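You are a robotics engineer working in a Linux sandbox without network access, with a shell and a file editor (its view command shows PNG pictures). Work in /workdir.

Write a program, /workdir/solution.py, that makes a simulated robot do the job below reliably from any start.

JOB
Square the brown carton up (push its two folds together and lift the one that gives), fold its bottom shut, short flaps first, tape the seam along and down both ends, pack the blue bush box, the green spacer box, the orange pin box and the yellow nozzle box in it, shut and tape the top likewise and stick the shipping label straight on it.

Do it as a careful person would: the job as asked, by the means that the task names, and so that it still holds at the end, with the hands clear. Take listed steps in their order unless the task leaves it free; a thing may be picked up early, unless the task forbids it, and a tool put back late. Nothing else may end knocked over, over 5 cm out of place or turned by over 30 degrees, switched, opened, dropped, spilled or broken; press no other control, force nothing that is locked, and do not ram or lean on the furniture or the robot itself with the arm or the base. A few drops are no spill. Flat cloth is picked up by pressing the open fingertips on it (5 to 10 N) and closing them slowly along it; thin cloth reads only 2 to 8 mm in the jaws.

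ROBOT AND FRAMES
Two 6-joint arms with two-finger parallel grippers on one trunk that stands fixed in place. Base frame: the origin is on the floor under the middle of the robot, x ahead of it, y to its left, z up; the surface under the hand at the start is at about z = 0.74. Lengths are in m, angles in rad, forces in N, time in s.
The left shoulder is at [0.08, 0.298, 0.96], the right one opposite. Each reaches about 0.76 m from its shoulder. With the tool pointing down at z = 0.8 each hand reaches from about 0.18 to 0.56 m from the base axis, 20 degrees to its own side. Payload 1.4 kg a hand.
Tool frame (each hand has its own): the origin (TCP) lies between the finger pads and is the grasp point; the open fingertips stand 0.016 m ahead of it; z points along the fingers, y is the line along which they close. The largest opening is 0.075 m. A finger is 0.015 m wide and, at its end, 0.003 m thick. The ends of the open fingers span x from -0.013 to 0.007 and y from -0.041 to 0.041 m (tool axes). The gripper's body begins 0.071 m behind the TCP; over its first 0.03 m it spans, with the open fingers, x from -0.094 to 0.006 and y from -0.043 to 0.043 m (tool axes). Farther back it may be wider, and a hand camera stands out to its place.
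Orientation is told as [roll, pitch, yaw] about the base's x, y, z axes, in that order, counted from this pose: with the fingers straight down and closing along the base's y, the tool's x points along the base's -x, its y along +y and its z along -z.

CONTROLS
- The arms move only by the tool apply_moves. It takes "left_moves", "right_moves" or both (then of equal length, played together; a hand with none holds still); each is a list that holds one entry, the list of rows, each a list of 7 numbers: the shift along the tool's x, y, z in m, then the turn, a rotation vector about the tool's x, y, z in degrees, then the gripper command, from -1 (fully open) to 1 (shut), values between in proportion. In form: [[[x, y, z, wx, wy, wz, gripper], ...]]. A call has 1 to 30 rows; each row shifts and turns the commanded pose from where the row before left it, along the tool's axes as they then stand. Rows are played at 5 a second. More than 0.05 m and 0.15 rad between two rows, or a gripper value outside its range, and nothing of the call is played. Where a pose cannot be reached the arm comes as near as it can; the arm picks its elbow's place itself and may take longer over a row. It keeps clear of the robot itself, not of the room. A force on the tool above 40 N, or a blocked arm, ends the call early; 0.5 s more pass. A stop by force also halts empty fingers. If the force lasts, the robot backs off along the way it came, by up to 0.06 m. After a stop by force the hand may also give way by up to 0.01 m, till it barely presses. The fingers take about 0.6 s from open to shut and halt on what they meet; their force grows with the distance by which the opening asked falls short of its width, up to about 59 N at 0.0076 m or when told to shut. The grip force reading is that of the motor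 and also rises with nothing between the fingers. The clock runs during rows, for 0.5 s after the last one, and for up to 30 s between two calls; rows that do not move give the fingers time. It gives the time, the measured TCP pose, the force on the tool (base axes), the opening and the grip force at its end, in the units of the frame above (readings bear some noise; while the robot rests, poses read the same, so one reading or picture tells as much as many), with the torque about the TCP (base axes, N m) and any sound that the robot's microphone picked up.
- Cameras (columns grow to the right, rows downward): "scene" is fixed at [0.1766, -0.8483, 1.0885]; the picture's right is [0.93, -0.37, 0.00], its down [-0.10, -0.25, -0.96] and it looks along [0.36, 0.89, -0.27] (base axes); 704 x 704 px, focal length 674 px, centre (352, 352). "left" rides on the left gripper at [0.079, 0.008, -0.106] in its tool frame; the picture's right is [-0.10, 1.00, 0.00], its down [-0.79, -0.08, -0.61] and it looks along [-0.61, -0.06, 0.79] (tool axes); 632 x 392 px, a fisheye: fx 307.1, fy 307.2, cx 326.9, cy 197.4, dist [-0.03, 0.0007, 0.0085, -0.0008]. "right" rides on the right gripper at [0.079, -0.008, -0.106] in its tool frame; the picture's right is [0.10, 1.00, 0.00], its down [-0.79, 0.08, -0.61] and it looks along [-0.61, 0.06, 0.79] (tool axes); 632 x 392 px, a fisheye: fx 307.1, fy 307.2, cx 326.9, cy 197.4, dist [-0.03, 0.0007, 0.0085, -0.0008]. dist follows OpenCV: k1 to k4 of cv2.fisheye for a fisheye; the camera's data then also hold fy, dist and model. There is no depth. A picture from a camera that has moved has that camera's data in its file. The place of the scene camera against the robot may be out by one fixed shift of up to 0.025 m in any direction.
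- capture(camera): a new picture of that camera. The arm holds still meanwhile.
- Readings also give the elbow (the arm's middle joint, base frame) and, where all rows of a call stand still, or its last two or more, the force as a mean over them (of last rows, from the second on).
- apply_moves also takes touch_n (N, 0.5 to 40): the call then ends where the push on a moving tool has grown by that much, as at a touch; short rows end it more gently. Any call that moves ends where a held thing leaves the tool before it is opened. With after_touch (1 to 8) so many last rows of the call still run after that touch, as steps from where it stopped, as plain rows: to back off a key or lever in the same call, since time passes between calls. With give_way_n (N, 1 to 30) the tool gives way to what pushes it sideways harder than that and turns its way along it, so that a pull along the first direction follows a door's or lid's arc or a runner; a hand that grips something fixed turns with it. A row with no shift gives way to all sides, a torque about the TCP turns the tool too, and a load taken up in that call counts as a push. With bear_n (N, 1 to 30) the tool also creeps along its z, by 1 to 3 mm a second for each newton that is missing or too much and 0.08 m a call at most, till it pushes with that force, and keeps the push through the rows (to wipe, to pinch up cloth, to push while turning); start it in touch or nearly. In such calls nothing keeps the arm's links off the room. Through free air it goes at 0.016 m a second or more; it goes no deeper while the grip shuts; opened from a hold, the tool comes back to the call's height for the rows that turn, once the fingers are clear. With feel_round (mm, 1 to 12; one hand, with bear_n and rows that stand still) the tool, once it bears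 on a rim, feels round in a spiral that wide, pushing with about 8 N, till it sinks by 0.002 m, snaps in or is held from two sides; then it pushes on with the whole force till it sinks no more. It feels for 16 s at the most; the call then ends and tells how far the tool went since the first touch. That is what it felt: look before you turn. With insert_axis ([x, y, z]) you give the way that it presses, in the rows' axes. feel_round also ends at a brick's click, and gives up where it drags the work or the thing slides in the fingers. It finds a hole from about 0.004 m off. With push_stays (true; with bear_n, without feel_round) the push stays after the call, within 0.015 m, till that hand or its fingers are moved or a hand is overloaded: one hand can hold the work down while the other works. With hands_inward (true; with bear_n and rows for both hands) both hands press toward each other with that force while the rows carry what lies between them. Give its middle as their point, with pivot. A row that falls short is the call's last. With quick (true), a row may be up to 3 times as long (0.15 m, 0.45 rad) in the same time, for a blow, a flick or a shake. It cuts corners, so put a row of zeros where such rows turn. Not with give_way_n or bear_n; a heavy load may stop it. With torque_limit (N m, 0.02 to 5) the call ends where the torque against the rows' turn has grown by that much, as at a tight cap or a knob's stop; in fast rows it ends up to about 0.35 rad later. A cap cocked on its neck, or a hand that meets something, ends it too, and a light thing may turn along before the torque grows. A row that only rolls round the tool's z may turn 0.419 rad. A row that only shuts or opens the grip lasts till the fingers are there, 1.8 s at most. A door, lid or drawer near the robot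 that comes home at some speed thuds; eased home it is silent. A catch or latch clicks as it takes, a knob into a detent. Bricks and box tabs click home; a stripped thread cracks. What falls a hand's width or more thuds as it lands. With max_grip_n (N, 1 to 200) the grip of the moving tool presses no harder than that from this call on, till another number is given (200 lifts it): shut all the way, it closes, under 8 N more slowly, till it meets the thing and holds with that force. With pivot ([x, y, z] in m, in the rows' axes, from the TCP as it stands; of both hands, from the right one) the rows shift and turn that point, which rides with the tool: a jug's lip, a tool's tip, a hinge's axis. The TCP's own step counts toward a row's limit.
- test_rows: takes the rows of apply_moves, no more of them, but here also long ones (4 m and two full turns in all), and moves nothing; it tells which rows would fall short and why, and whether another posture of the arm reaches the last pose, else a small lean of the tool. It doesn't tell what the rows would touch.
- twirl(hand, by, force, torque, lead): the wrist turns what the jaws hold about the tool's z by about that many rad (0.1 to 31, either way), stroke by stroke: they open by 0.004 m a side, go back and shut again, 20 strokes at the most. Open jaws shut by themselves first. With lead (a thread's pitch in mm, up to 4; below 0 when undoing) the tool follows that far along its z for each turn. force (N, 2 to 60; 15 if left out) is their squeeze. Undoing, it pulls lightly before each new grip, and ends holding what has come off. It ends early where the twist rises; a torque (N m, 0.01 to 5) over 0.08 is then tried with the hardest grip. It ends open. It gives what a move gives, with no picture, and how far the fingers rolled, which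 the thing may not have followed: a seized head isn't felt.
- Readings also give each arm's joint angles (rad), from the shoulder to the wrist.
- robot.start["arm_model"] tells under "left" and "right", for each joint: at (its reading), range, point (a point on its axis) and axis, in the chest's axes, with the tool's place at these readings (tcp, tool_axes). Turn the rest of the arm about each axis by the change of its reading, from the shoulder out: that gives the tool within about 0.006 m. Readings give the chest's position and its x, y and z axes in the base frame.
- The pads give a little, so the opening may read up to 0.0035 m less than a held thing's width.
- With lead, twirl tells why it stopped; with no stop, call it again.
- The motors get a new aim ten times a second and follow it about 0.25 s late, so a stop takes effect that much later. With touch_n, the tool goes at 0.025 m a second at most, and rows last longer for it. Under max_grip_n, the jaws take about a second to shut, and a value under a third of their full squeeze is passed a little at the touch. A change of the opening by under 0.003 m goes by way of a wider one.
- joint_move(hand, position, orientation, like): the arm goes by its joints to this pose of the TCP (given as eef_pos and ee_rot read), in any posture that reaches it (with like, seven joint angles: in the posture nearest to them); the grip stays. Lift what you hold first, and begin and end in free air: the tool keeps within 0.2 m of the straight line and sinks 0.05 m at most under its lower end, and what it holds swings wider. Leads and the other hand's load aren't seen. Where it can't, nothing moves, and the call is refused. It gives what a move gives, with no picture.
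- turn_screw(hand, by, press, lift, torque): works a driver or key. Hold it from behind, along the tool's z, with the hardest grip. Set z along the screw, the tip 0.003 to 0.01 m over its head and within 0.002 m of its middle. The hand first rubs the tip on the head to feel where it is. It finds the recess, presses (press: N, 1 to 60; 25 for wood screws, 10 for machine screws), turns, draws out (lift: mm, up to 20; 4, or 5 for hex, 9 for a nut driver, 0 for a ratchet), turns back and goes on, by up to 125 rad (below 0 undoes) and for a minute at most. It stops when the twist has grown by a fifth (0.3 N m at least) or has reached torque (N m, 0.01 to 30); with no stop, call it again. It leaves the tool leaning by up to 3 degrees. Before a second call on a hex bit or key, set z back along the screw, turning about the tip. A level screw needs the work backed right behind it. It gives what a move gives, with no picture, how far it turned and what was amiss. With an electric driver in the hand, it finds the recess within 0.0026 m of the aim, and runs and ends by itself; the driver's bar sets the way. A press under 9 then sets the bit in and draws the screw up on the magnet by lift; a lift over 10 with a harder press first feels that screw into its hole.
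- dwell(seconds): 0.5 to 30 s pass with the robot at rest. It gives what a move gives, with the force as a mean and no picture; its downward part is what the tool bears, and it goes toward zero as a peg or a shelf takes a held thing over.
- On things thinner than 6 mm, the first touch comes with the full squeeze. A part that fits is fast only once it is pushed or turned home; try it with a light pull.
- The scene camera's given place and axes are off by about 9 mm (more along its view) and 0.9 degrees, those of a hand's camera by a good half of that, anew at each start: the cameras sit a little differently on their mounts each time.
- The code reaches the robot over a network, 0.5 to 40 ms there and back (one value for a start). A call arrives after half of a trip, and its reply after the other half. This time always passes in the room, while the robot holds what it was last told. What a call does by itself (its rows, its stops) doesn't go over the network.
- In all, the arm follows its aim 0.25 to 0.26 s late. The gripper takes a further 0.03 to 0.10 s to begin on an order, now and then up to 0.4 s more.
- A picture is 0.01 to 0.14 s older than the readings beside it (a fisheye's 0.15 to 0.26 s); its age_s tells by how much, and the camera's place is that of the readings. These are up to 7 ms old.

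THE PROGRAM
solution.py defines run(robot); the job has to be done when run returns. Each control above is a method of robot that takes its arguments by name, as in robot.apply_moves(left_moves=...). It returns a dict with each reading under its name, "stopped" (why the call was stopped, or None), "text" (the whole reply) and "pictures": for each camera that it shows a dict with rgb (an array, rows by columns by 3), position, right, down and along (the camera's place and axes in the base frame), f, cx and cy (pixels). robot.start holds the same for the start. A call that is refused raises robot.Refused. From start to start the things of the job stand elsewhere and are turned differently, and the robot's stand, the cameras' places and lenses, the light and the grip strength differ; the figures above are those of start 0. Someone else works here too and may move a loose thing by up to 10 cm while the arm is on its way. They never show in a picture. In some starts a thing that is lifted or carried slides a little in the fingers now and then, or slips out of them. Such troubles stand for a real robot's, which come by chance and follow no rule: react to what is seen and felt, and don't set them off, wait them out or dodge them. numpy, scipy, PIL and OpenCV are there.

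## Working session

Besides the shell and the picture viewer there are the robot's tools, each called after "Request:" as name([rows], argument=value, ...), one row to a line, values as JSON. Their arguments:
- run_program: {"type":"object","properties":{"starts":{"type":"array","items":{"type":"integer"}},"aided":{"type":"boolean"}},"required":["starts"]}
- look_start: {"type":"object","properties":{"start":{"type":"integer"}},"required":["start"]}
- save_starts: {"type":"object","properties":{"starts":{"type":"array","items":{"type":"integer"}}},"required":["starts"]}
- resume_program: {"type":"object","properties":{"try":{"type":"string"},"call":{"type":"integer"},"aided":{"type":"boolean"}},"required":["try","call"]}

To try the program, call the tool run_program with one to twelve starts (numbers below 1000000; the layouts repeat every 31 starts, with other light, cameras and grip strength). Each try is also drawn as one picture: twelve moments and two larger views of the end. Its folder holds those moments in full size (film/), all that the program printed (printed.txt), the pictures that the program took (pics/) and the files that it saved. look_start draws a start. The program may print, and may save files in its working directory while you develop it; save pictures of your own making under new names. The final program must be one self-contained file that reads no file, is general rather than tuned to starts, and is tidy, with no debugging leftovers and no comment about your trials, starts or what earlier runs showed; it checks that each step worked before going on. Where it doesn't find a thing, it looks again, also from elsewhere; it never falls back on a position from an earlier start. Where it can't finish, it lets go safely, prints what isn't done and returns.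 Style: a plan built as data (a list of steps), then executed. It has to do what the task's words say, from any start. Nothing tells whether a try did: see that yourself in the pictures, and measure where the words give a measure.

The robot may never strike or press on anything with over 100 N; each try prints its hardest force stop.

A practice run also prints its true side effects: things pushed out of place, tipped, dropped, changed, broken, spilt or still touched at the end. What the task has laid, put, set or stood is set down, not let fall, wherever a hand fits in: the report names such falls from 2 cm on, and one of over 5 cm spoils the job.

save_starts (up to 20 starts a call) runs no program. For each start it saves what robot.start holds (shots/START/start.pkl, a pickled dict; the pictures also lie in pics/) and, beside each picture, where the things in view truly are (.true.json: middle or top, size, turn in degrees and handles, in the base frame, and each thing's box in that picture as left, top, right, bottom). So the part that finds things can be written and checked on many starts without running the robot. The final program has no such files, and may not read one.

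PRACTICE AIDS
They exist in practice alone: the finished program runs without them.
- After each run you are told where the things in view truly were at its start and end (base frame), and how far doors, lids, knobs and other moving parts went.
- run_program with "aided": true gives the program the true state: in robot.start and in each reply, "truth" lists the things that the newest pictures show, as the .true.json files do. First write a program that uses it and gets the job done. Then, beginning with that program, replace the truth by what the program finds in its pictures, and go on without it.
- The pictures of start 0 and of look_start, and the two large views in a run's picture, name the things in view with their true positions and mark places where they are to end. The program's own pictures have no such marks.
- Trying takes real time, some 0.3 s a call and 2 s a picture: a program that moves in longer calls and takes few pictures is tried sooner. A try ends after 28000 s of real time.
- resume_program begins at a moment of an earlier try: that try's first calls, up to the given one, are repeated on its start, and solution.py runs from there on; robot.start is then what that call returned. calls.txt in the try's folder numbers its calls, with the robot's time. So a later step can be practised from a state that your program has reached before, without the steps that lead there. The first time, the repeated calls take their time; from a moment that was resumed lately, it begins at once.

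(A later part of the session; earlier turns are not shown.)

```bash
cd /workdir; cat src/a_motion.py
```

```text
from contextlib import suppress
from functools import lru_cache, partial
from itertools import islice, product

import cv2
import numpy as np
from scipy import ndimage
from scipy.optimize import least_squares
from scipy.spatial.transform import Rotation

HANDS = ("left", "right")
SIDE = {"left": 1.0, "right": -1.0}
TABLE = 0.74
EX, EY, EZ = np.eye(3)
DOWN = np.diag([-1.0, 1.0, -1.0])
OPENING = 0.075
WRIST = np.array([-0.044, 0.0, -0.1663])
UPPER_ARM, FOREARM, WRIST_LINK, BEND = 0.264, 0.2522, 0.074, 0.24
JOINT_RANGE = np.array([[-2.58, 2.58], [-1.536, 2.059], [0.035, 3.054],
                        [-1.536, 1.536], [0.035, 3.107], [-2.059, 2.059]])
STIFFNESS = np.array([325.0, 320.0, 320.0, 13.5, 13.5, 11.0])
TIP = np.array([0.0, 0.0, 0.016])
CAMERA = np.array([0.079, 0.0, -0.106])


class Failed(Exception):
    """A step could not be done."""


def vec(*values):
    return np.array(values, float)


def unit(v):
    v = np.asarray(v, float)
    return v / np.linalg.norm(v)


def turn(axis, degrees):
    return cv2.Rodrigues(unit(axis) * np.radians(degrees))[0]


def sin(degrees):
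    return np.sin(np.radians(degrees))


def cos(degrees):
    return np.cos(np.radians(degrees))


def rotvec(matrix):
    return Rotation.from_matrix(matrix).as_rotvec()


def wrap(degrees, period=360.0):
    return (degrees + period / 2) % period - period / 2


class Pose:
    """A rigid placement; `a @ b` chains placements or maps points."""

    def __init__(self, p=(0, 0, 0), R=None):
        self.p = np.array(p, float)
        self.R = np.eye(3) if R is None else np.array(R, float)

    def __matmul__(self, other):
        if isinstance(other, Pose):
            return Pose(self.p + self.R @ other.p, self.R @ other.R)
        return np.asarray(other, float) @ self.R.T + self.p

    def inv(self):
        return Pose(-self.R.T @ self.p, self.R.T)

    def moved(self, shift):
        return Pose(self.p + shift, self.R)

    def ahead(self, distance):
        return self.moved(self.R[:, 2] * distance)

    def turned(self, axis, degrees, about=None):
        about = self.p if about is None else np.asarray(about, float)
        R = turn(axis, degrees)
        return Pose(about + R @ (self.p - about), R @ self.R)

    def toward(self, other, share):
        step = Rotation.from_rotvec(share * rotvec(self.R.T @ other.R)).as_matrix()
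        return Pose(self.p + share * (other.p - self.p), self.R @ step)

    def apart(self, other):
        return np.linalg.norm(other.p - self.p), np.linalg.norm(rotvec(self.R.T @ other.R))

    @property
    def yaw(self):
        return np.degrees(np.arctan2(self.R[1, 0], self.R[0, 0]))


def tool_axes(along, closing):
    """Tool orientation with the fingers pointing `along` and tool y near `closing`."""
    z = unit(along)
    y = unit(np.asarray(closing, float) - z * np.dot(closing, z))
    return np.column_stack([np.cross(y, z), y, z])


def hanging(yaw=0.0, lean=0.0):
    """Fingers down, tips leaning ahead by `lean`, the whole turned by `yaw`."""
    return turn(EZ, yaw) @ turn(EY, -lean) @ DOWN


def shoulder(hand):
    return vec(0.06, 0.3 * SIDE[hand], 0.96)


def bearing(hand, point):
    d = np.asarray(point)[:2] - shoulder(hand)[:2]
    return np.degrees(np.arctan2(d[1], d[0]))


def arm_posture(hand, pose):
    """Joint angles, room left to the nearest joint end (rad) and the arm's joint points."""
    wrist = pose @ WRIST
    d = wrist - shoulder(hand)
    azimuth = np.arctan2(d[1], d[0])
    out = vec(np.cos(azimuth), np.sin(azimuth), 0)
    across = vec(-out[1], out[0], 0)
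    z = pose.R[:, 2]
    swing = np.arcsin(np.clip(z @ across, -1, 1))
    pitch = np.arctan2(z[2], z @ out)
    link = out * np.cos(pitch) + EZ * np.sin(pitch)
    normal = np.cross(across, link)
    roll = np.arctan2(np.cross(normal, pose.R[:, 0]) @ z, normal @ pose.R[:, 0])
    root = shoulder(hand) + 0.02 * out
    end = wrist - WRIST_LINK * link
    r, h = (end - root) @ out, (end - root)[2]
    cosine = (r * r + h * h - UPPER_ARM ** 2 - FOREARM ** 2) / (2 * UPPER_ARM * FOREARM)
    elbow = np.arccos(np.clip(cosine, -1, 1))
    rise = np.arctan2(h, r) + np.arctan2(FOREARM * np.sin(elbow), UPPER_ARM + FOREARM * np.cos(elbow))
    q = vec(-SIDE[hand] * azimuth, np.pi / 2 - rise, elbow + BEND, rise - elbow - pitch - BEND,
            np.pi / 2 + SIDE[hand] * swing, -SIDE[hand] * roll)
    room = min(np.min(q - JOINT_RANGE[:, 0]), np.min(JOINT_RANGE[:, 1] - q), 2.0 * (0.985 - cosine))
    joints = [root, root + UPPER_ARM * (out * np.cos(rise) + EZ * np.sin(rise)), end, wrist]
    return q, room, joints


def arm_pose(hand, q):
    """The tool pose at the given joint angles."""
    lean = np.degrees(np.pi - q[1] - q[2] - q[3])
    R = hanging(np.degrees(-SIDE[hand] * q[0]), lean)
    out = turn(EZ, np.degrees(-SIDE[hand] * q[0])) @ EX
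    wrist = shoulder(hand) + 0.02 * out + WRIST_LINK * R[:, 2]
    for length, rise in ((UPPER_ARM, np.pi / 2 - q[1]), (FOREARM, np.pi / 2 - q[1] - q[2] + BEND)):
        wrist += length * (out * np.cos(rise) + EZ * np.sin(rise))
    R = R @ turn(EX, -SIDE[hand] * np.degrees(q[4] - np.pi / 2)) @ turn(EZ, -SIDE[hand] * np.degrees(q[5]))
    return Pose(wrist - R @ WRIST, R)


def joint_room(hand, pose):
    return arm_posture(hand, pose)[1]


def first_in_reach(hand, poses, room):
    """The first pose that leaves the joints so much room, else the one that leaves most."""
    return max(poses, key=lambda pose: min(joint_room(hand, pose), room))


def twists(hand, q):
    """How the tool shifts and turns with each joint."""
    pose = arm_pose(hand, q)
    others = [arm_pose(hand, q + step) for step in 1e-5 * np.eye(6)]
    return np.array([np.r_[other.p - pose.p, rotvec(other.R @ pose.R.T)] for other in others]) / 1e-5


def reachable_angles(hand, pose, offsets=0.0):
    """Joint readings for the pose, turned as little as need be about the fingertips."""
    q = arm_posture(hand, pose)[0]
    low, high = JOINT_RANGE[:, 0] + vec(0.02, 0.02, 0.51, 0.02, 0.02, 0.02), JOINT_RANGE[:, 1] - 0.02
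    if np.all((q - offsets > low) & (q - offsets < high)):
        return q - offsets

    def misses(angles):
        other = arm_pose(hand, angles + offsets)
        return np.r_[other @ TIP - pose @ TIP, 0.03 * rotvec(pose.R.T @ other.R)]

    return least_squares(misses, np.clip(q - offsets, low + 0.01, high - 0.01), bounds=(low, high), max_nfev=15).x


def loaded(hand, pose, force, at=None, moment=(0, 0, 0)):
    """The pose to command so that the soft arm stands at `pose` while it exerts a force at a point."""
    q = reachable_angles(hand, pose)
    lever = (pose @ TIP if at is None else at) - pose.p
    return arm_pose(hand, q + twists(hand, q) @ np.r_[force, np.cross(lever, force) + moment] / STIFFNESS)


def fingertip(point, axes, across=0.0):
    """The tool pose that puts the fingers' end, `across` off their middle, on a point."""
    return Pose(point - axes @ (TIP + across * EY), axes)


def chain(start, end, count):
    return np.linspace(start, end, count)


@lru_cache(maxsize=64)
def gripper_balls(gap):
    """Balls (x, y, z, radius in tool axes) that fill the gripper and its camera."""
    balls = [chain((-0.044, 0, -0.10, 0.031), (-0.044, 0, -0.166, 0.033), 4),
             chain((-0.01, 0, -0.135, 0.008), (0.07, 0, -0.128, 0.008), 6), [(0.09, 0, -0.118, 0.017)]]
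    balls += [chain((-0.08, y, -0.071, 0.015), (-0.008, y, -0.071, 0.015), 4) for y in (-0.03, 0, 0.03)]
    for side in (-1, 1):
        for x, z, r in ((-0.002, 0.013, 0.003), (-0.007, 0.004, 0.004), (0.001, 0.004, 0.004), (-0.012, -0.008, 0.005),
                        (0, -0.008, 0.006), (-0.025, -0.023, 0.007), (-0.003, -0.024, 0.009), (-0.005, -0.043, 0.012),
                        (-0.04, -0.04, 0.01), (-0.065, -0.05, 0.008), (-0.086, -0.055, 0.008)):
            balls.append([(x, side * (gap / 2 + r), z, r)])
    return np.vstack(balls)


def carried(pose, balls):
    return np.c_[pose @ balls[:, :3], balls[:, 3]]


def arm_balls(hand, pose, gap):
    """Balls (base frame) that fill the whole arm."""
    root, elbow, end, wrist = arm_posture(hand, pose)[2]
    motor = unit(np.cross(wrist - end, np.cross(EZ, root - shoulder(hand))))
    bend = unit(np.cross(end - elbow, np.cross(EZ, root - shoulder(hand))))
    links = ((wrist, end, 0.036, 3), (wrist + 0.04 * motor, wrist + 0.07 * motor, 0.034, 2),
             (end, elbow + 0.06 * bend, 0.036, 8), (elbow, root, 0.042, 7))
    return np.vstack([carried(pose, gripper_balls(gap))] + [chain((*a, r), (*b, r), n) for a, b, r, n in links])


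def ball_gap(some, others):
    return np.min(np.linalg.norm(some[:, None, :3] - others[:, :3], axis=2) - some[:, None, 3] - others[:, 3])


def body_gap(hand, pose, balls):
    """How far balls that ride with the tool keep from the shoulders and their own upper arm."""
    root, elbow, *_ = arm_posture(hand, pose)[2]
    body = [chain((*root, 0.06), (*elbow, 0.05), 6), chain((0.05, -0.3, 0.94, 0.08), (0.05, 0.3, 0.94, 0.08), 2)]
    return ball_gap(carried(pose, balls), np.vstack(body))


class Arms:
    """Turns true tool poses into the rows that the robot plays, allowing for the joints' offsets."""

    def __init__(self, robot):
        self.robot = robot
        self.last = robot.start
        self.offsets = {h: np.zeros(6) for h in HANDS}
        self.sent = {h: self.reading(h) for h in HANDS}
        self.gap = {h: self.width(h) for h in HANDS}
        self.heard = ""

    def reading(self, hand):
        R = Rotation.from_euler("xyz", self.last[hand + "_ee_rot"]).as_matrix()
        return Pose(self.last[hand + "_eef_pos"], R @ DOWN)

    def corrected(self, hand, pose):
        return arm_pose(hand, arm_posture(hand, pose)[0] + self.offsets[hand])

    def pose(self, hand):
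        return self.corrected(hand, self.reading(hand))

    def aim(self, hand):
        return self.corrected(hand, self.sent[hand])

    def width(self, hand):
        return self.last[hand + "_gripper_width"]

    def force(self, hand):
        return np.array(self.last.get(hand + "_mean force", self.last[hand + "_contact_force"]))

    def play(self, legs, speed=0.2, spin=40.0, **options):
        """Each leg names a pose and/or a gap ("left_gap") per hand, and may set speed, spin or rows.

        Returns why the move ended early, or None."""
        hands = [h for h in HANDS if any(h in leg or h + "_gap" in leg for leg in legs)]
        at, gap = {h: self.aim(h) for h in hands}, dict(self.gap)
        track = []
        for leg in legs:
            count = leg.get("rows", 1)
            for h in hands:
                far, angle = at[h].apart(leg.get(h, at[h]))
                count = max(count, far / min(0.046, leg.get("speed", speed) / 5),
                            angle / min(0.14, np.radians(leg.get("spin", spin)) / 5))
                gap[h] = leg.get(h + "_gap", gap[h])
            for share in np.linspace(0, 1, int(np.ceil(count - 1e-6)) + 1)[1:]:
                poses = {h: arm_pose(h, reachable_angles(h, at[h].toward(leg.get(h, at[h]), share), self.offsets[h]))
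                         for h in hands}
                before = track[-1][0] if track else self.sent
                parts = 1 + int(max(np.max(before[h].apart(poses[h]) / vec(0.0495, 0.149)) for h in hands))
                track += [({h: before[h].toward(poses[h], (i + 1) / parts) for h in hands}, dict(gap))
                          for i in range(parts)]
            at = {h: leg.get(h, at[h]) for h in hands}
        self.heard = ""
        for first in range(0, len(track), 30):
            rows, sent = {h: [] for h in hands}, dict(self.sent)
            for poses, gaps in track[first:first + 30]:
                for h in hands:
                    step = sent[h].inv() @ poses[h]
                    grip = float(np.clip(1 - 2 * gaps[h] / OPENING, -1, 1))
                    rows[h].append([*step.p.tolist(), *np.degrees(rotvec(step.R)).tolist(), grip])
                    sent[h], self.gap[h] = poses[h], gaps[h]
            self.last = self.robot.apply_moves(**{h + "_moves": [rows[h]] for h in hands}, **options)
            self.sent = sent
            self.heard += " ".join(line for line in self.last["text"].splitlines() if "heard" in line)
            if self.last["stopped"]:
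                return self.after_stop(hands)
            if "out of reach" in self.last["text"]:
                self.sent.update({h: self.reading(h) for h in hands})
                return "out of reach"
        return None

    def after_stop(self, moved):
        """A stop leaves both hands aiming where they stand, so one that was pressing on something presses anew."""
        reason = self.last["stopped"]
        pressing = {h: self.aim(h) for h in HANDS if h not in moved and self.lag(h, self.aim(h)) > 0.008}
        self.sent = {h: self.reading(h) for h in HANDS}
        if pressing:
            self.play([pressing], speed=0.08)
        self.last = {**self.last, "stopped": reason}
        return reason

    def go(self, hand, *poses, gap=None, **options):
        legs = [{hand: pose} for pose in poses]
        if gap is not None:
            legs[0][hand + "_gap"] = gap
        return self.play(legs, **options)

    def lag(self, hand, pose):
        return np.linalg.norm(self.pose(hand) @ TIP - pose @ TIP)

    def follow(self, legs, force=9.0, **options):
        """Play the legs one by one, each time aiming further by what the arms gave way, up to about `force`."""
        most = force * vec(0.5, 0.6, 0.4, 0.24, 0.18, 0.1) / STIFFNESS
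        for leg in legs:
            further = {}
            for h in set(HANDS) & set(leg):
                give = arm_posture(h, self.aim(h))[0] - arm_posture(h, self.pose(h))[0]
                give[3] += np.sum((give - np.clip(give, -most, most))[1:3])
                further[h] = arm_pose(h, reachable_angles(h, leg[h]) + np.clip(0.9 * give, -most, most))
            trouble = self.play([{**leg, **further}], **options)
            if trouble or any(self.lag(h, leg[h]) > 0.025 for h in further):
                return trouble or "held up"
        return None

    def bear(self, hand, pose, force):
        """Press with a force on a surface that lies about where the pose has the fingertips."""
        self.go(hand, pose, loaded(hand, pose, 0.6 * force), speed=0.08)
        met = pose.moved(unit(force) * (unit(force) @ (self.pose(hand) @ TIP - pose @ TIP)))
        self.go(hand, loaded(hand, met, force), speed=0.08)
        return met

    def swing(self, *goals, **options):
        """Free move through the given legs along straight lines in joint space."""
        at, legs = {h: arm_posture(h, self.aim(h))[0] for h in HANDS}, []
        for goal in goals:
            ends = {h: reachable_angles(h, goal[h]) for h in HANDS if h in goal}
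            count = 1 + int(max(np.abs(q - at[h]).max() for h, q in ends.items()) / 0.1)
            legs += [{**goal, **{h: arm_pose(h, at[h] + (q - at[h]) * (i + 1) / count) for h, q in ends.items()}}
                     for i in range(count)]
            at.update(ends)
        return self.play(legs, speed=0.3, spin=42.0, **options)
```

```bash
cd /workdir; cat src/b_camera.py src/c_fit.py src/d_things.py
```

```text
# Sector of hue (degrees) and range of saturation, both after white balance.
COLOURS = {"card": (23, 45, 0.17, 1), "tape": (24, 40, 0.56, 1), "orange": (12, 27, 0.45, 1),
           "yellow": (42, 62, 0.4, 1), "green": (115, 160, 0.3, 1), "blue": (208, 236, 0.33, 1),
           "red": (-14, 9, 0.4, 1)}


def white_of(rgb):
    """The colour of the brightest neutral surfaces."""
    pixels = rgb.reshape(-1, 3)[::3].astype(float)
    low, high = pixels.min(1), pixels.max(1)
    neutral = (high < 250) & (low > 0.75 * high)
    return np.median(pixels[neutral & (low >= np.percentile(low[neutral], 90))], axis=0)


class View:
    """One picture with its camera model; `pose` maps camera axes (right, down, along) to the base."""

    def __init__(self, picture, white=None):
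        self.rgb = np.asarray(picture["rgb"])
        axes = np.column_stack([picture["right"], picture["down"], picture["along"]])
        self.pose = Pose(picture["position"], Rotation.from_matrix(axes).as_matrix())
        self.focal = vec(picture["f"], picture.get("fy", picture["f"]))
        self.centre = vec(picture["cx"], picture["cy"]) - 0.5
        self.dist = picture.get("dist")
        self.white = white_of(self.rgb) if white is None else white
        self.image = cv2.GaussianBlur((self.rgb / self.white).astype(np.float32), (0, 0), 0.7)
        self.hue, self.saturation, self.value = cv2.split(cv2.cvtColor(self.image, cv2.COLOR_RGB2HSV))
        self.hidden = ~self.inside(np.indices(self.hue.shape)[::-1].transpose(1, 2, 0))

    def _bend(self, theta):
        return theta * (1 + sum(k * theta ** (2 * i + 2) for i, k in enumerate(self.dist)))

    def project(self, points, pose=None):
        c = (pose or self.pose).inv() @ points
        if self.dist is None:
            return c[..., :2] / np.maximum(c[..., 2:], 1e-3) * self.focal + self.centre
        r = np.linalg.norm(c[..., :2], axis=-1, keepdims=True) + 1e-12
        return c[..., :2] / r * self._bend(np.arctan2(r, c[..., 2:])) * self.focal + self.centre

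    def rays(self, pixels):
        m = (np.asarray(pixels, float) - self.centre) / self.focal
        r = np.linalg.norm(m, axis=-1, keepdims=True) + 1e-12
        theta = np.arctan(r)
        if self.dist is not None:
            theta = r.copy()
            for _ in range(6):
                theta += r - self._bend(theta)
        return np.concatenate([m / r * np.sin(theta), np.cos(theta)], -1) @ self.pose.R.T

    def on_level(self, pixels, z):
        d = self.rays(pixels)
        return self.pose.p + d * (z - self.pose.p[2]) / np.minimum(d[..., 2:], -1e-3)

    def inside(self, pixels, margin=2):
        h, w = self.rgb.shape[:2]
        ok = np.all((pixels >= margin) & (pixels <= vec(w - 1 - margin, h - 1 - margin)), -1)
        if self.dist is not None:
            ok &= np.linalg.norm(pixels - self.centre, axis=-1) < 1.03 * self.focal[0]
        return ok

    def mask(self, colour):
        if colour == "white":
            return (self.saturation < 0.17) & (self.value > 0.42)
        if colour == "dark":
            return (self.saturation < 0.35) & (self.value < 0.42)
        first, last, least, most = COLOURS[colour]
        return (((self.hue - first) % 360 < last - first) & (self.saturation > least)
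                & (self.saturation <= most) & (self.saturation * self.value > 0.045))

    def solid(self, colour):
        """The colour's mask with print, slits and specks closed."""
        return cv2.morphologyEx(self.mask(colour).astype(np.uint8), cv2.MORPH_CLOSE, np.ones((3, 3), np.uint8))

    def hide(self, balls):
        """Mark what the balls cover, and dark pixels next to it, as not to be seen."""
        cover = np.zeros(self.hue.shape, np.uint8)
        angles = np.linspace(0, 2 * np.pi, 12, endpoint=False)[:, None]
        for *centre, radius in balls:
            ray = vec(*centre) - self.pose.p
            if np.linalg.norm(ray) > 1.3 * radius and unit(ray) @ self.pose.R[:, 2] > 0.25:
                a = unit(np.cross(ray, self.pose.R[:, 0]))
                rim = centre + radius * (np.cos(angles) * a + np.sin(angles) * np.cross(unit(ray), a))
                cv2.fillPoly(cover, [np.round(self.project(rim)).astype(np.int32)], 1)
        near = cv2.dilate(cover, np.ones((41, 41), np.uint8)) > 0
        self.hidden |= (cover > 0) | (near & self.mask("dark") & ~self.mask("card"))

    def paint(self, polygons):
        """The pixels that the polygons cover."""
        cover = np.zeros(self.hue.shape, np.uint8)
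        for corners in polygons:
            rim = np.linspace(corners, np.roll(corners, -1, 0), 6, endpoint=False, axis=1).reshape(-1, 3)
            cv2.fillPoly(cover, [np.round(np.clip(self.project(rim), -3000, 3000) * 8).astype(np.int32)], 1, shift=3)
        return cover > 0


def sample(image, pixels, outside=0.0):
    grid = np.asarray(pixels, np.float32)
    flat = grid if grid.ndim == 3 else grid[None]
    found = cv2.remap(np.asarray(image, np.float32), flat, None, cv2.INTER_LINEAR, borderValue=outside)
    return found if grid.ndim == 3 else found[0]


def outline_matches(view, corners, faces, mask, hidden, reach):
    """Pair points on a shape's outline with the mask's edge, looking `reach` pixels to either side.

    Returns each point as a mix of the corners, its outward normal, the pixel found, and how many were sought."""
    cover = view.paint(corners[list(face)] for face in faces)
    pixels = view.project(corners)
    mixes, ends = [], np.eye(len(corners))
    for a, b in {tuple(sorted(edge)) for face in faces for edge in zip(face, np.roll(face, 1))}:
        count = int(np.clip(np.linalg.norm(pixels[a] - pixels[b]) / 6, 1, 30))
        share = ((np.arange(count) + 0.7) / (count + 0.4))[:, None]
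        mixes.append([ends[a] + t * (ends[b] - ends[a]) for t in (share, share + 0.01)])
    mix, further = np.concatenate(mixes, axis=1)
    at = view.project(mix @ corners)
    normal = (view.project(further @ corners) - at)[:, ::-1] * vec(1, -1)
    normal /= np.linalg.norm(normal, axis=1, keepdims=True) + 1e-12
    side = sample(cover, at - 2.5 * normal) - sample(cover, at + 2.5 * normal)
    keep = (np.abs(side) > 0.8) & (sample(hidden, at, 1) == 0)
    mix, at, normal = mix[keep], at[keep], (normal * np.sign(side)[:, None])[keep]
    if not keep.any():
        return mix, normal, at, 0
    steps = np.arange(-reach - 5, reach + 6)
    lines = at[:, None] + steps[None, :, None] * normal[:, None]
    leaving = ndimage.correlate1d(sample(mask, lines), vec(1, 1, 1, 0, -1, -1, -1) / 3, axis=1, mode="nearest")
    blocked = ndimage.maximum_filter1d(sample(hidden, lines, 1), 7, axis=1) > 0
    slope = np.linalg.norm(np.gradient(sample(view.image, lines), axis=1), axis=2)
    good = (leaving > 0.5) & ~blocked & (np.abs(steps) <= reach)
    nearest = np.argmax(np.where(good, 2 + leaving - 0.7 * np.abs(steps) / reach, 0), axis=1)
    weight = (slope * (np.abs(steps - steps[nearest][:, None]) <= 2)) ** 4 + 1e-20
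    found = at + normal * ((weight @ steps) / weight.sum(1))[:, None]
    ok = good.any(1)
    return mix[ok], normal[ok], found[ok], len(ok)


BLOCK_FACES = [(0, 1, 2, 3), (4, 5, 6, 7), (0, 1, 5, 4), (1, 2, 6, 5), (2, 3, 7, 6), (3, 0, 4, 7)]


def rectangle(x0, x1, y0, y1, z=0.0):
    return np.array([(x0, y0, z), (x1, y0, z), (x1, y1, z), (x0, y1, z)], float)


def block(x0, x1, y0, y1, z0, z1):
    return np.vstack([rectangle(x0, x1, y0, y1, z) for z in (z0, z1)])


def placed(x, y, yaw, z=TABLE):
    return Pose((x, y, z), turn(EZ, yaw))


def nudged(pose, change):
    return Pose(pose.p + change[:3], Rotation.from_rotvec(change[3:]).as_matrix() @ pose.R)


class Shape:
    """Something whose corners follow from a few numbers, the first three mostly x, y and yaw.

    `parts` pairs a colour with the faces whose joint outline it fills; `spread` is how far each
    number may lie off its guess; `carrier` is the hand in whose tool axes the corners are given."""

    def __init__(self, build, parts, values, spread, carrier=None):
        self.build, self.parts, self.carrier = build, parts, carrier
        self.values, self.spread = vec(*values), vec(*spread)
        self.sought = self.agreeing = 0
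        self.doubt = self.spread

    @property
    def place(self):
        return placed(*self.values[:3])

    @property
    def agreement(self):
        return self.agreeing / (self.sought + 5)


class Sight:
    """Takes pictures, fits shapes to them and learns the errors of joints and camera mounts."""

    SLOTS = {"left": slice(0, 12), "right": slice(12, 24), "scene": slice(24, 30)}
    ARM_ERRORS = np.r_[[0.06] * 6, [0.005] * 3, [0.006] * 3]
    SCENE_ERRORS = np.r_[[0.02] * 3, [0.016] * 3]
    ARM_PLAY = vec(0.004, 0.003, 0.003, 0.007, 0.008, 0.01)
    SCENE_PLAY = np.r_[[0.001] * 3, [0.001] * 3]

    def __init__(self, arms):
        self.arms = arms
        self.errors = np.zeros(30)
        self.white = {name: white_of(np.asarray(p["rgb"])) for name, p in arms.robot.start["pictures"].items()}

    def look(self, *cameras):
        return [self.view(name, self.arms.robot.capture(camera=name)["pictures"][name]) for name in cameras]

    def view(self, name, picture):
        view = View(picture, self.white[name])
        view.name, view.play, view.mount = name, np.zeros(6), view.pose
        view.angles = {h: arm_posture(h, self.arms.reading(h))[0] for h in HANDS}
        if name in HANDS:
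            view.mount = self.arms.reading(name).inv() @ view.pose
        view.beyond, view.widths = view.hidden, {h: round(self.arms.width(h), 3) for h in HANDS}
        self.hide_arms(view)
        return view

    def hide_arms(self, view):
        self.aim(view)
        view.hidden = view.beyond.copy()
        for h in HANDS:
            view.hide(arm_balls(h, view.tools[h], view.widths[h]))

    def aim(self, view):
        """Put the camera where the errors say; returns how it shifts and turns with each of them."""
        errors = self.errors[self.SLOTS[view.name]]
        angles = {h: view.angles[h] + self.errors[self.SLOTS[h]][:6] + view.play * (h == view.name) for h in HANDS}
        view.tools = {h: arm_pose(h, angles[h]) for h in HANDS}
        if view.name not in HANDS:
            view.pose = nudged(view.mount, errors + view.play)
            return np.eye(6)
        tool, joints = view.tools[view.name], twists(view.name, angles[view.name])
        view.pose = tool @ nudged(view.mount, errors[6:])
        joints[:, :3] += np.cross(joints[:, 3:], view.pose.p - tool.p)
        return np.vstack([joints, np.kron(np.eye(2), tool.R.T)])

    def error_prior(self):
        """Inverse covariance of the errors; the joints' offsets nearly cancel at the fingertips."""
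        prior = np.diag(np.r_[self.ARM_ERRORS, self.ARM_ERRORS, self.SCENE_ERRORS] ** -2)
        for h in HANDS:
            shifts = twists(h, arm_posture(h, Pose((0.34, 0.3 * SIDE[h], 0.87), DOWN))[0])[:, :3] / 0.0025
            first = self.SLOTS[h].start
            prior[first:first + 6, first:first + 6] += shifts @ shifts.T
        return prior

    def fit(self, views, shapes, reaches=(12, 6, 3), learn=False):
        """Move the shapes (and, to learn, the cameras) till their outlines lie on those in the views."""
        ends = 30 + np.cumsum([0] + [len(s.values) for s in shapes] + [6] * len(views))
        slots = {id(item): np.arange(a, b) for item, a, b in zip([*shapes, *views], ends, ends[1:])}
        plays = [self.ARM_PLAY if v.name in HANDS else self.SCENE_PLAY for v in views]
        prior = np.diag(np.concatenate([np.full(30, 1e-6)] + [s.spread for s in shapes] + plays) ** -2)
        guess = np.concatenate([self.errors] + [s.values for s in shapes] + [np.zeros(6 * len(views))])
        if learn:
            prior[:30, :30], guess[:30] = self.error_prior(), 0
        now = np.concatenate([self.errors] + [s.values for s in shapes] + [v.play for v in views])
        for reach in reaches:
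            matches = [(view, shape, *found) for view in views for shape in shapes
                       for found in self.matches(view, shape, reach)]
            for _ in range(3):
                normal, slope = prior.copy(), prior @ (now - guess)
                motions = {id(v): self.aim(v) for v in views}
                built = {id(s): np.array([s.build(s.values + step) for step in
                                          1e-4 * np.eye(len(s.values) + 1, len(s.values), -1)]) for s in shapes}
                for shape in shapes:
                    shape.sought = shape.agreeing = 0
                for view, shape, mix, outward, found, sought in matches:
                    points = mix @ built[id(shape)]
                    points = view.tools[shape.carrier] @ points if shape.carrier else points
                    probed = np.sum((view.project(points[0] + 1e-5 * np.eye(4, 3, -1)[:, None]) - found) * outward, -1)
                    miss, pull = probed[0], (probed[1:] - probed[0]).T / 1e-5
                    by_error = -np.c_[pull, np.cross(points[0] - view.pose.p, pull)] @ motions[id(view)].T
                    by_error[:, :6] *= shape.carrier != view.name
                    by_value = np.sum((points[1:] - points[0]) * pull, -1).T / 1e-4
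                    rows = np.c_[by_error, by_value, by_error[:, :6]]
                    index = np.r_[np.arange(30)[self.SLOTS[view.name]], slots[id(shape)], slots[id(view)]]
                    weight = 0.5 / (max(0.8, reach / 4) ** 2 + miss ** 2)
                    normal[np.ix_(index, index)] += rows.T @ (rows * weight[:, None])
                    slope[index] += rows.T @ (weight * miss)
                    shape.sought += sought
                    shape.agreeing += np.sum(np.abs(miss) < 2)
                now = now - np.linalg.solve(normal, slope)
                self.errors = now[:30]
                for shape in shapes:
                    shape.values = now[slots[id(shape)]]
                for view in views:
                    view.play = now[slots[id(view)]]
        doubt = np.sqrt(np.diag(np.linalg.inv(normal)))
        for shape in shapes:
            shape.doubt = doubt[slots[id(shape)]]
        for view in views:
            self.aim(view)
        self.arms.offsets = {h: self.errors[self.SLOTS[h]][:6] for h in HANDS}

    def heed(self, views):
        """Till the next fit, also allow for the play that the arms had in these views."""
        for view in views:
            if view.name in HANDS:
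                self.arms.offsets[view.name] = self.errors[self.SLOTS[view.name]][:6] + view.play

    def matches(self, view, shape, reach):
        if shape.carrier in HANDS and not len(shape.values) and shape.carrier != view.name:
            return []
        self.aim(view)
        corners = shape.build(shape.values)
        corners = view.tools[shape.carrier] @ corners if shape.carrier else corners
        hidden = view.hidden if len(shape.values) else view.beyond
        return [outline_matches(view, corners, faces, view.solid(colour), hidden, reach)
                for colour, faces in shape.parts]


CELL = 0.003


def level_grid(region, z):
    x0, x1, y0, y1 = region
    x, y = np.meshgrid(np.arange(x0, x1, CELL), np.arange(y0, y1, CELL))
    return np.dstack([x, y, np.full_like(x, z)])


def evidence(views, colour, points):
    """From -1 to 1: how far the views agree that the points show the colour."""
    votes, seen = 0.0, 0.3
    for view in views:
        pixels = view.project(points)
        votes = votes + sample((2.0 * view.mask(colour) - 1) * ~view.hidden, pixels)
        seen = seen + sample(~view.hidden, pixels)
    return votes / seen


def search(views, layers, region, yaws):
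    """The x, y and yaw at which a pattern fits best, and its score from -1 to 1.

    Each layer gives a colour, a height, a weight and a rectangle, less a second one if there is one."""
    half = int(1.42 * max(np.abs(layer[3]).max() for layer in layers) / CELL) + 1
    patch = level_grid((-half * CELL, (half + 0.5) * CELL) * 2, 0)
    maps = [evidence(views, colour, level_grid(region, TABLE + z)) for colour, z, *_ in layers]
    best = (-1.0, None)
    for yaw in yaws:
        x, y, _ = (patch @ turn(EZ, yaw)).transpose(2, 0, 1)
        score = 0
        for seen, (_, _, weight, *areas) in zip(maps, layers):
            kernel = np.logical_xor.reduce([(x > x0) & (x < x1) & (y > y0) & (y < y1) for x0, x1, y0, y1 in areas])
            score = score + weight * cv2.filter2D(seen, -1, kernel / kernel.sum(), borderType=cv2.BORDER_CONSTANT)
        row, column = np.unravel_index(np.argmax(score), score.shape)
        best = max(best, (score.max() / sum(abs(layer[2]) for layer in layers),
                          (region[0] + column * CELL, region[2] + row * CELL, yaw)))
    return best[::-1]


BOXES = {"blue": (0.080, 0.050, 0.038), "green": (0.080, 0.045, 0.034),
         "orange": (0.075, 0.040, 0.030), "yellow": (0.070, 0.045, 0.036)}
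LONG, SHORT, FLAP, BOARD = 0.24, 0.17, 0.086, 0.0035
HINGE = 0.047
HALF_LONG, HALF_SHORT = LONG / 2 + BOARD, SHORT / 2 + BOARD
HALF_TUBE, HALF_SHUT = HINGE + BOARD + FLAP, HINGE + 0.0055
HALF_FLAT = 0.207
LABEL = (-0.057, 0.057, -0.038, 0.038)
FEEDER = (-0.027, 0.083, -0.06, 0.06, 0.0, 0.075)
BIN = (-0.118, 0.118, -0.075, 0.075, 0.0, 0.125)
ROLLS = (-0.055, 0.25, -0.15, 0.06, 0.0, 0.05)
HANDLE = (-0.059, 0.069, -0.009, 0.009, -0.018, 0.013)
HUB, ROLLER = vec(0.13, 0.025, 0.0), vec(0.235, -0.033, 0.0)
GUN_HEIGHT, ROLL_RADIUS = 0.029, 0.055
WORKTOP = (0.15, 0.88, -0.85, 0.6)
LOOSE = (0.05, 0.05, 30.0)


def grown(area, margin):
    return tuple(vec(*area[:4]) + margin * vec(-1, 1, -1, 1))


def quads(first, count):
    return [tuple(range(4 * i, 4 * i + 4)) for i in range(first, first + count)]


def finger_shape(hand):
    sections = ((0.016, -0.003, 0.007, 0.0031), (-0.003, -0.019, 0.0042, 0.0081), (-0.04, -0.0424, 0.013, 0.0126))
    corners = np.array([(x, side * (OPENING / 2 + y), z) for side in (-1, 1) for z, back, front, thick in sections
                        for x, y in ((back, 0), (front, 0), (front, thick))])
    faces = [(0, 1, 2), (9, 10, 11)] + [(i, i + 1, i + 4, i + 3) for i in (0, 1, 3, 4, 9, 10, 12, 13)]
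    return Shape(lambda _: corners, [("dark", faces)], (), (), hand)


def flat_shape(values, wall=2.0, leeway=0.01):
    """The flat carton about its middle, or half open by the angle `wall`. The fold that gives lies at -y."""
    def build(v):
        y, z = -SHORT * cos(v[3]), SHORT * sin(v[3]) + 0.002
        profile = ((0.2045, 0.002), (0.2045, 0.005), (y + 0.205, z + BOARD), (y - 0.0365, z + BOARD), (y - 0.0365, z), (-0.035, 0.002))
        return placed(*v[:3]) @ [(x, *point) for x in (-0.1375, 0.1375) for point in profile]

    return Shape(build, [("card", prism(0, 6))], (*values, wall), (*LOOSE, leeway))


def flat_layers():
    area = (-HALF_TUBE, HALF_TUBE, -HALF_FLAT, HALF_FLAT)
    return [("card", 0.01, 1, area), ("card", 0.01, -0.5, grown(area, 0.04), area)]


def box_area(size):
    return -size[0] / 2, size[0] / 2, -size[1] / 2, size[1] / 2


def box_shape(name, size, label_up, floor, values):
    corners = np.vstack([block(*box_area(size), 0, size[2]), rectangle(*grown(box_area(size), -0.006), size[2])])
    parts = [(name, BLOCK_FACES)] + [("white", quads(2, 1))] * label_up
    return Shape(lambda v: placed(*v, floor) @ corners, parts, values, LOOSE)


def box_layers(name, size, label_up, floor):
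    area, z = box_area(size), size[2] + floor - TABLE
    inner = grown(area, -0.007)
    if not label_up:
        return [(name, z, 1, area), (name, z - size[2] / 2, -1, grown(area, 0.035), grown(area, 0.015))]
    return [(name, z, 2, area, grown(area, -0.006)), (name, z, -1, inner), ("white", z, 0.5, inner),
            (name, z, -0.5, grown(area, 0.02), grown(area, 0.004))]


def prism(first, count):
    """The faces of a prism whose two ends have `count` corners each, numbered from `first` on."""
    one, other = first + np.arange(2 * count).reshape(2, count)
    return [tuple(one), tuple(other)] + list(zip(one, np.roll(one, 1), np.roll(other, 1), other))


def gun_corners():
    section = [(side * y, side * z) for side in (1, -1) for y, z in ((0.008, -0.015), (0.011, -0.011), (0.011, 0.011), (0.008, 0.015))]
    rings = [HUB + turn(EZ, a) @ vec(radius, 0, z) for radius, z in ((0.038, 0.024), (ROLL_RADIUS, 0.024), (ROLL_RADIUS, -0.024))
             for a in range(0, 360, 15)]
    return np.array([(x, *point) for x in HANDLE[:2] for point in section] + rings)


GUN_PARTS = [("red", prism(0, 8) + [tuple(range(16, 40))]), ("tape", prism(40, 24))]


def gun_shape(values):
    corners = gun_corners()
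    return Shape(lambda v: placed(*v, TABLE + GUN_HEIGHT) @ corners, GUN_PARTS[:1], values, LOOSE)


def fallen_gun(x, y, yaw, pitch=None):
    """The gun with its hub over a point: lying flat or, where it has a pitch, standing on the rim of its roll."""
    if pitch is None:
        return placed(x, y, yaw, TABLE + GUN_HEIGHT) @ Pose(-HUB)
    return placed(x, y, yaw, TABLE + ROLL_RADIUS) @ Pose(R=turn(EY, -pitch) @ turn(EX, -90)) @ Pose(-HUB)


def fallen_gun_shape(*values):
    corners = gun_corners()
    return Shape(lambda v: fallen_gun(*v) @ corners, GUN_PARTS, values, (*LOOSE, 15)[:len(values)])


def gun_layers():
    hub = (HUB[0], HUB[0], HUB[1], HUB[1])
    return [("red", 0.045, 1, HANDLE[:4]), ("red", 0.055, 1, grown(hub, 0.028)),
            ("tape", 0.05, 0.5, grown(hub, 0.05), grown(hub, 0.036))]


def feeder_shape(values):
    """The feeder about the middle of its label, whose free end points along -x."""
    corners = np.vstack([block(*FEEDER), rectangle(*LABEL, FEEDER[5])])
    return Shape(lambda v: placed(*v) @ corners, [("dark", BLOCK_FACES), ("white", quads(2, 1))], values, LOOSE)


def feeder_layers():
    top, on_top = FEEDER[5], (FEEDER[0], *LABEL[1:])
    return [("white", top, 1, LABEL), ("dark", top, 1.5, FEEDER[:4], on_top)]


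def bin_layers():
    return [("blue", 0.02, 1, BIN[:4]), ("blue", 0.11, 1, BIN[:4]), ("blue", 0.07, -0.5, grown(BIN, 0.02), BIN[:4])]


def roll_layers():
    spot = (0, 0, 0, 0)
    return [("tape", 0.048, 1, grown(spot, 0.05), grown(spot, 0.036)), ("tape", 0.048, -0.8, grown(spot, 0.026)),
            ("tape", 0.0, 0.5, grown(spot, 0.05)), ("tape", 0.024, -1, grown(spot, 0.1), grown(spot, 0.075))]


def carton_corners(shear, upper, lower):
    """The erected carton about its middle: walls and flaps in the order -x, -y, +x, +y."""
    across = vec(np.sin(np.radians(shear)), np.cos(np.radians(shear)), 0)
    ring = [a * HALF_LONG * EX + b * HALF_SHORT * across for a, b in ((-1, 1), (-1, -1), (1, -1), (1, 1))]
    corners = []
    for i, (a, b) in enumerate(zip(ring, np.roll(ring, -1, 0))):
        along, rise = unit(b - a), (HINGE + BOARD * (i % 2)) * EZ
        inward = np.cross(EZ, along)
        corners += [a - rise, b - rise, b + rise, a + rise]
        a, b = a + BOARD * along, b - BOARD * along
        for end, angle in ((1, np.radians(upper[i])), (-1, np.radians(lower[i]))):
            flap = FLAP * (np.sin(angle) * inward + end * np.cos(angle) * EZ)
            corners += [p + end * rise for p in (a, b, b + flap, a + flap)]
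    return np.array(corners)


def carton_shape(values, resting, height, upper, lower, shear=0.0, shear_spread=5.0, flap_spread=5.0):
    """The carton turned by `resting` with its middle `height` over the table.

    Its numbers are x, y, yaw, the shear and the angles of the four upper and the four lower flaps."""
    def build(v):
        return (placed(*v[:3]) @ Pose(height * EZ, resting)) @ carton_corners(v[3], v[4:8], v[8:])

    spread = (*LOOSE, shear_spread, *np.broadcast_to(flap_spread, 4), 2, 2, 2, 2)
    return Shape(build, [("card", quads(0, 12))], (*values, shear, *upper, *lower), spread)
```

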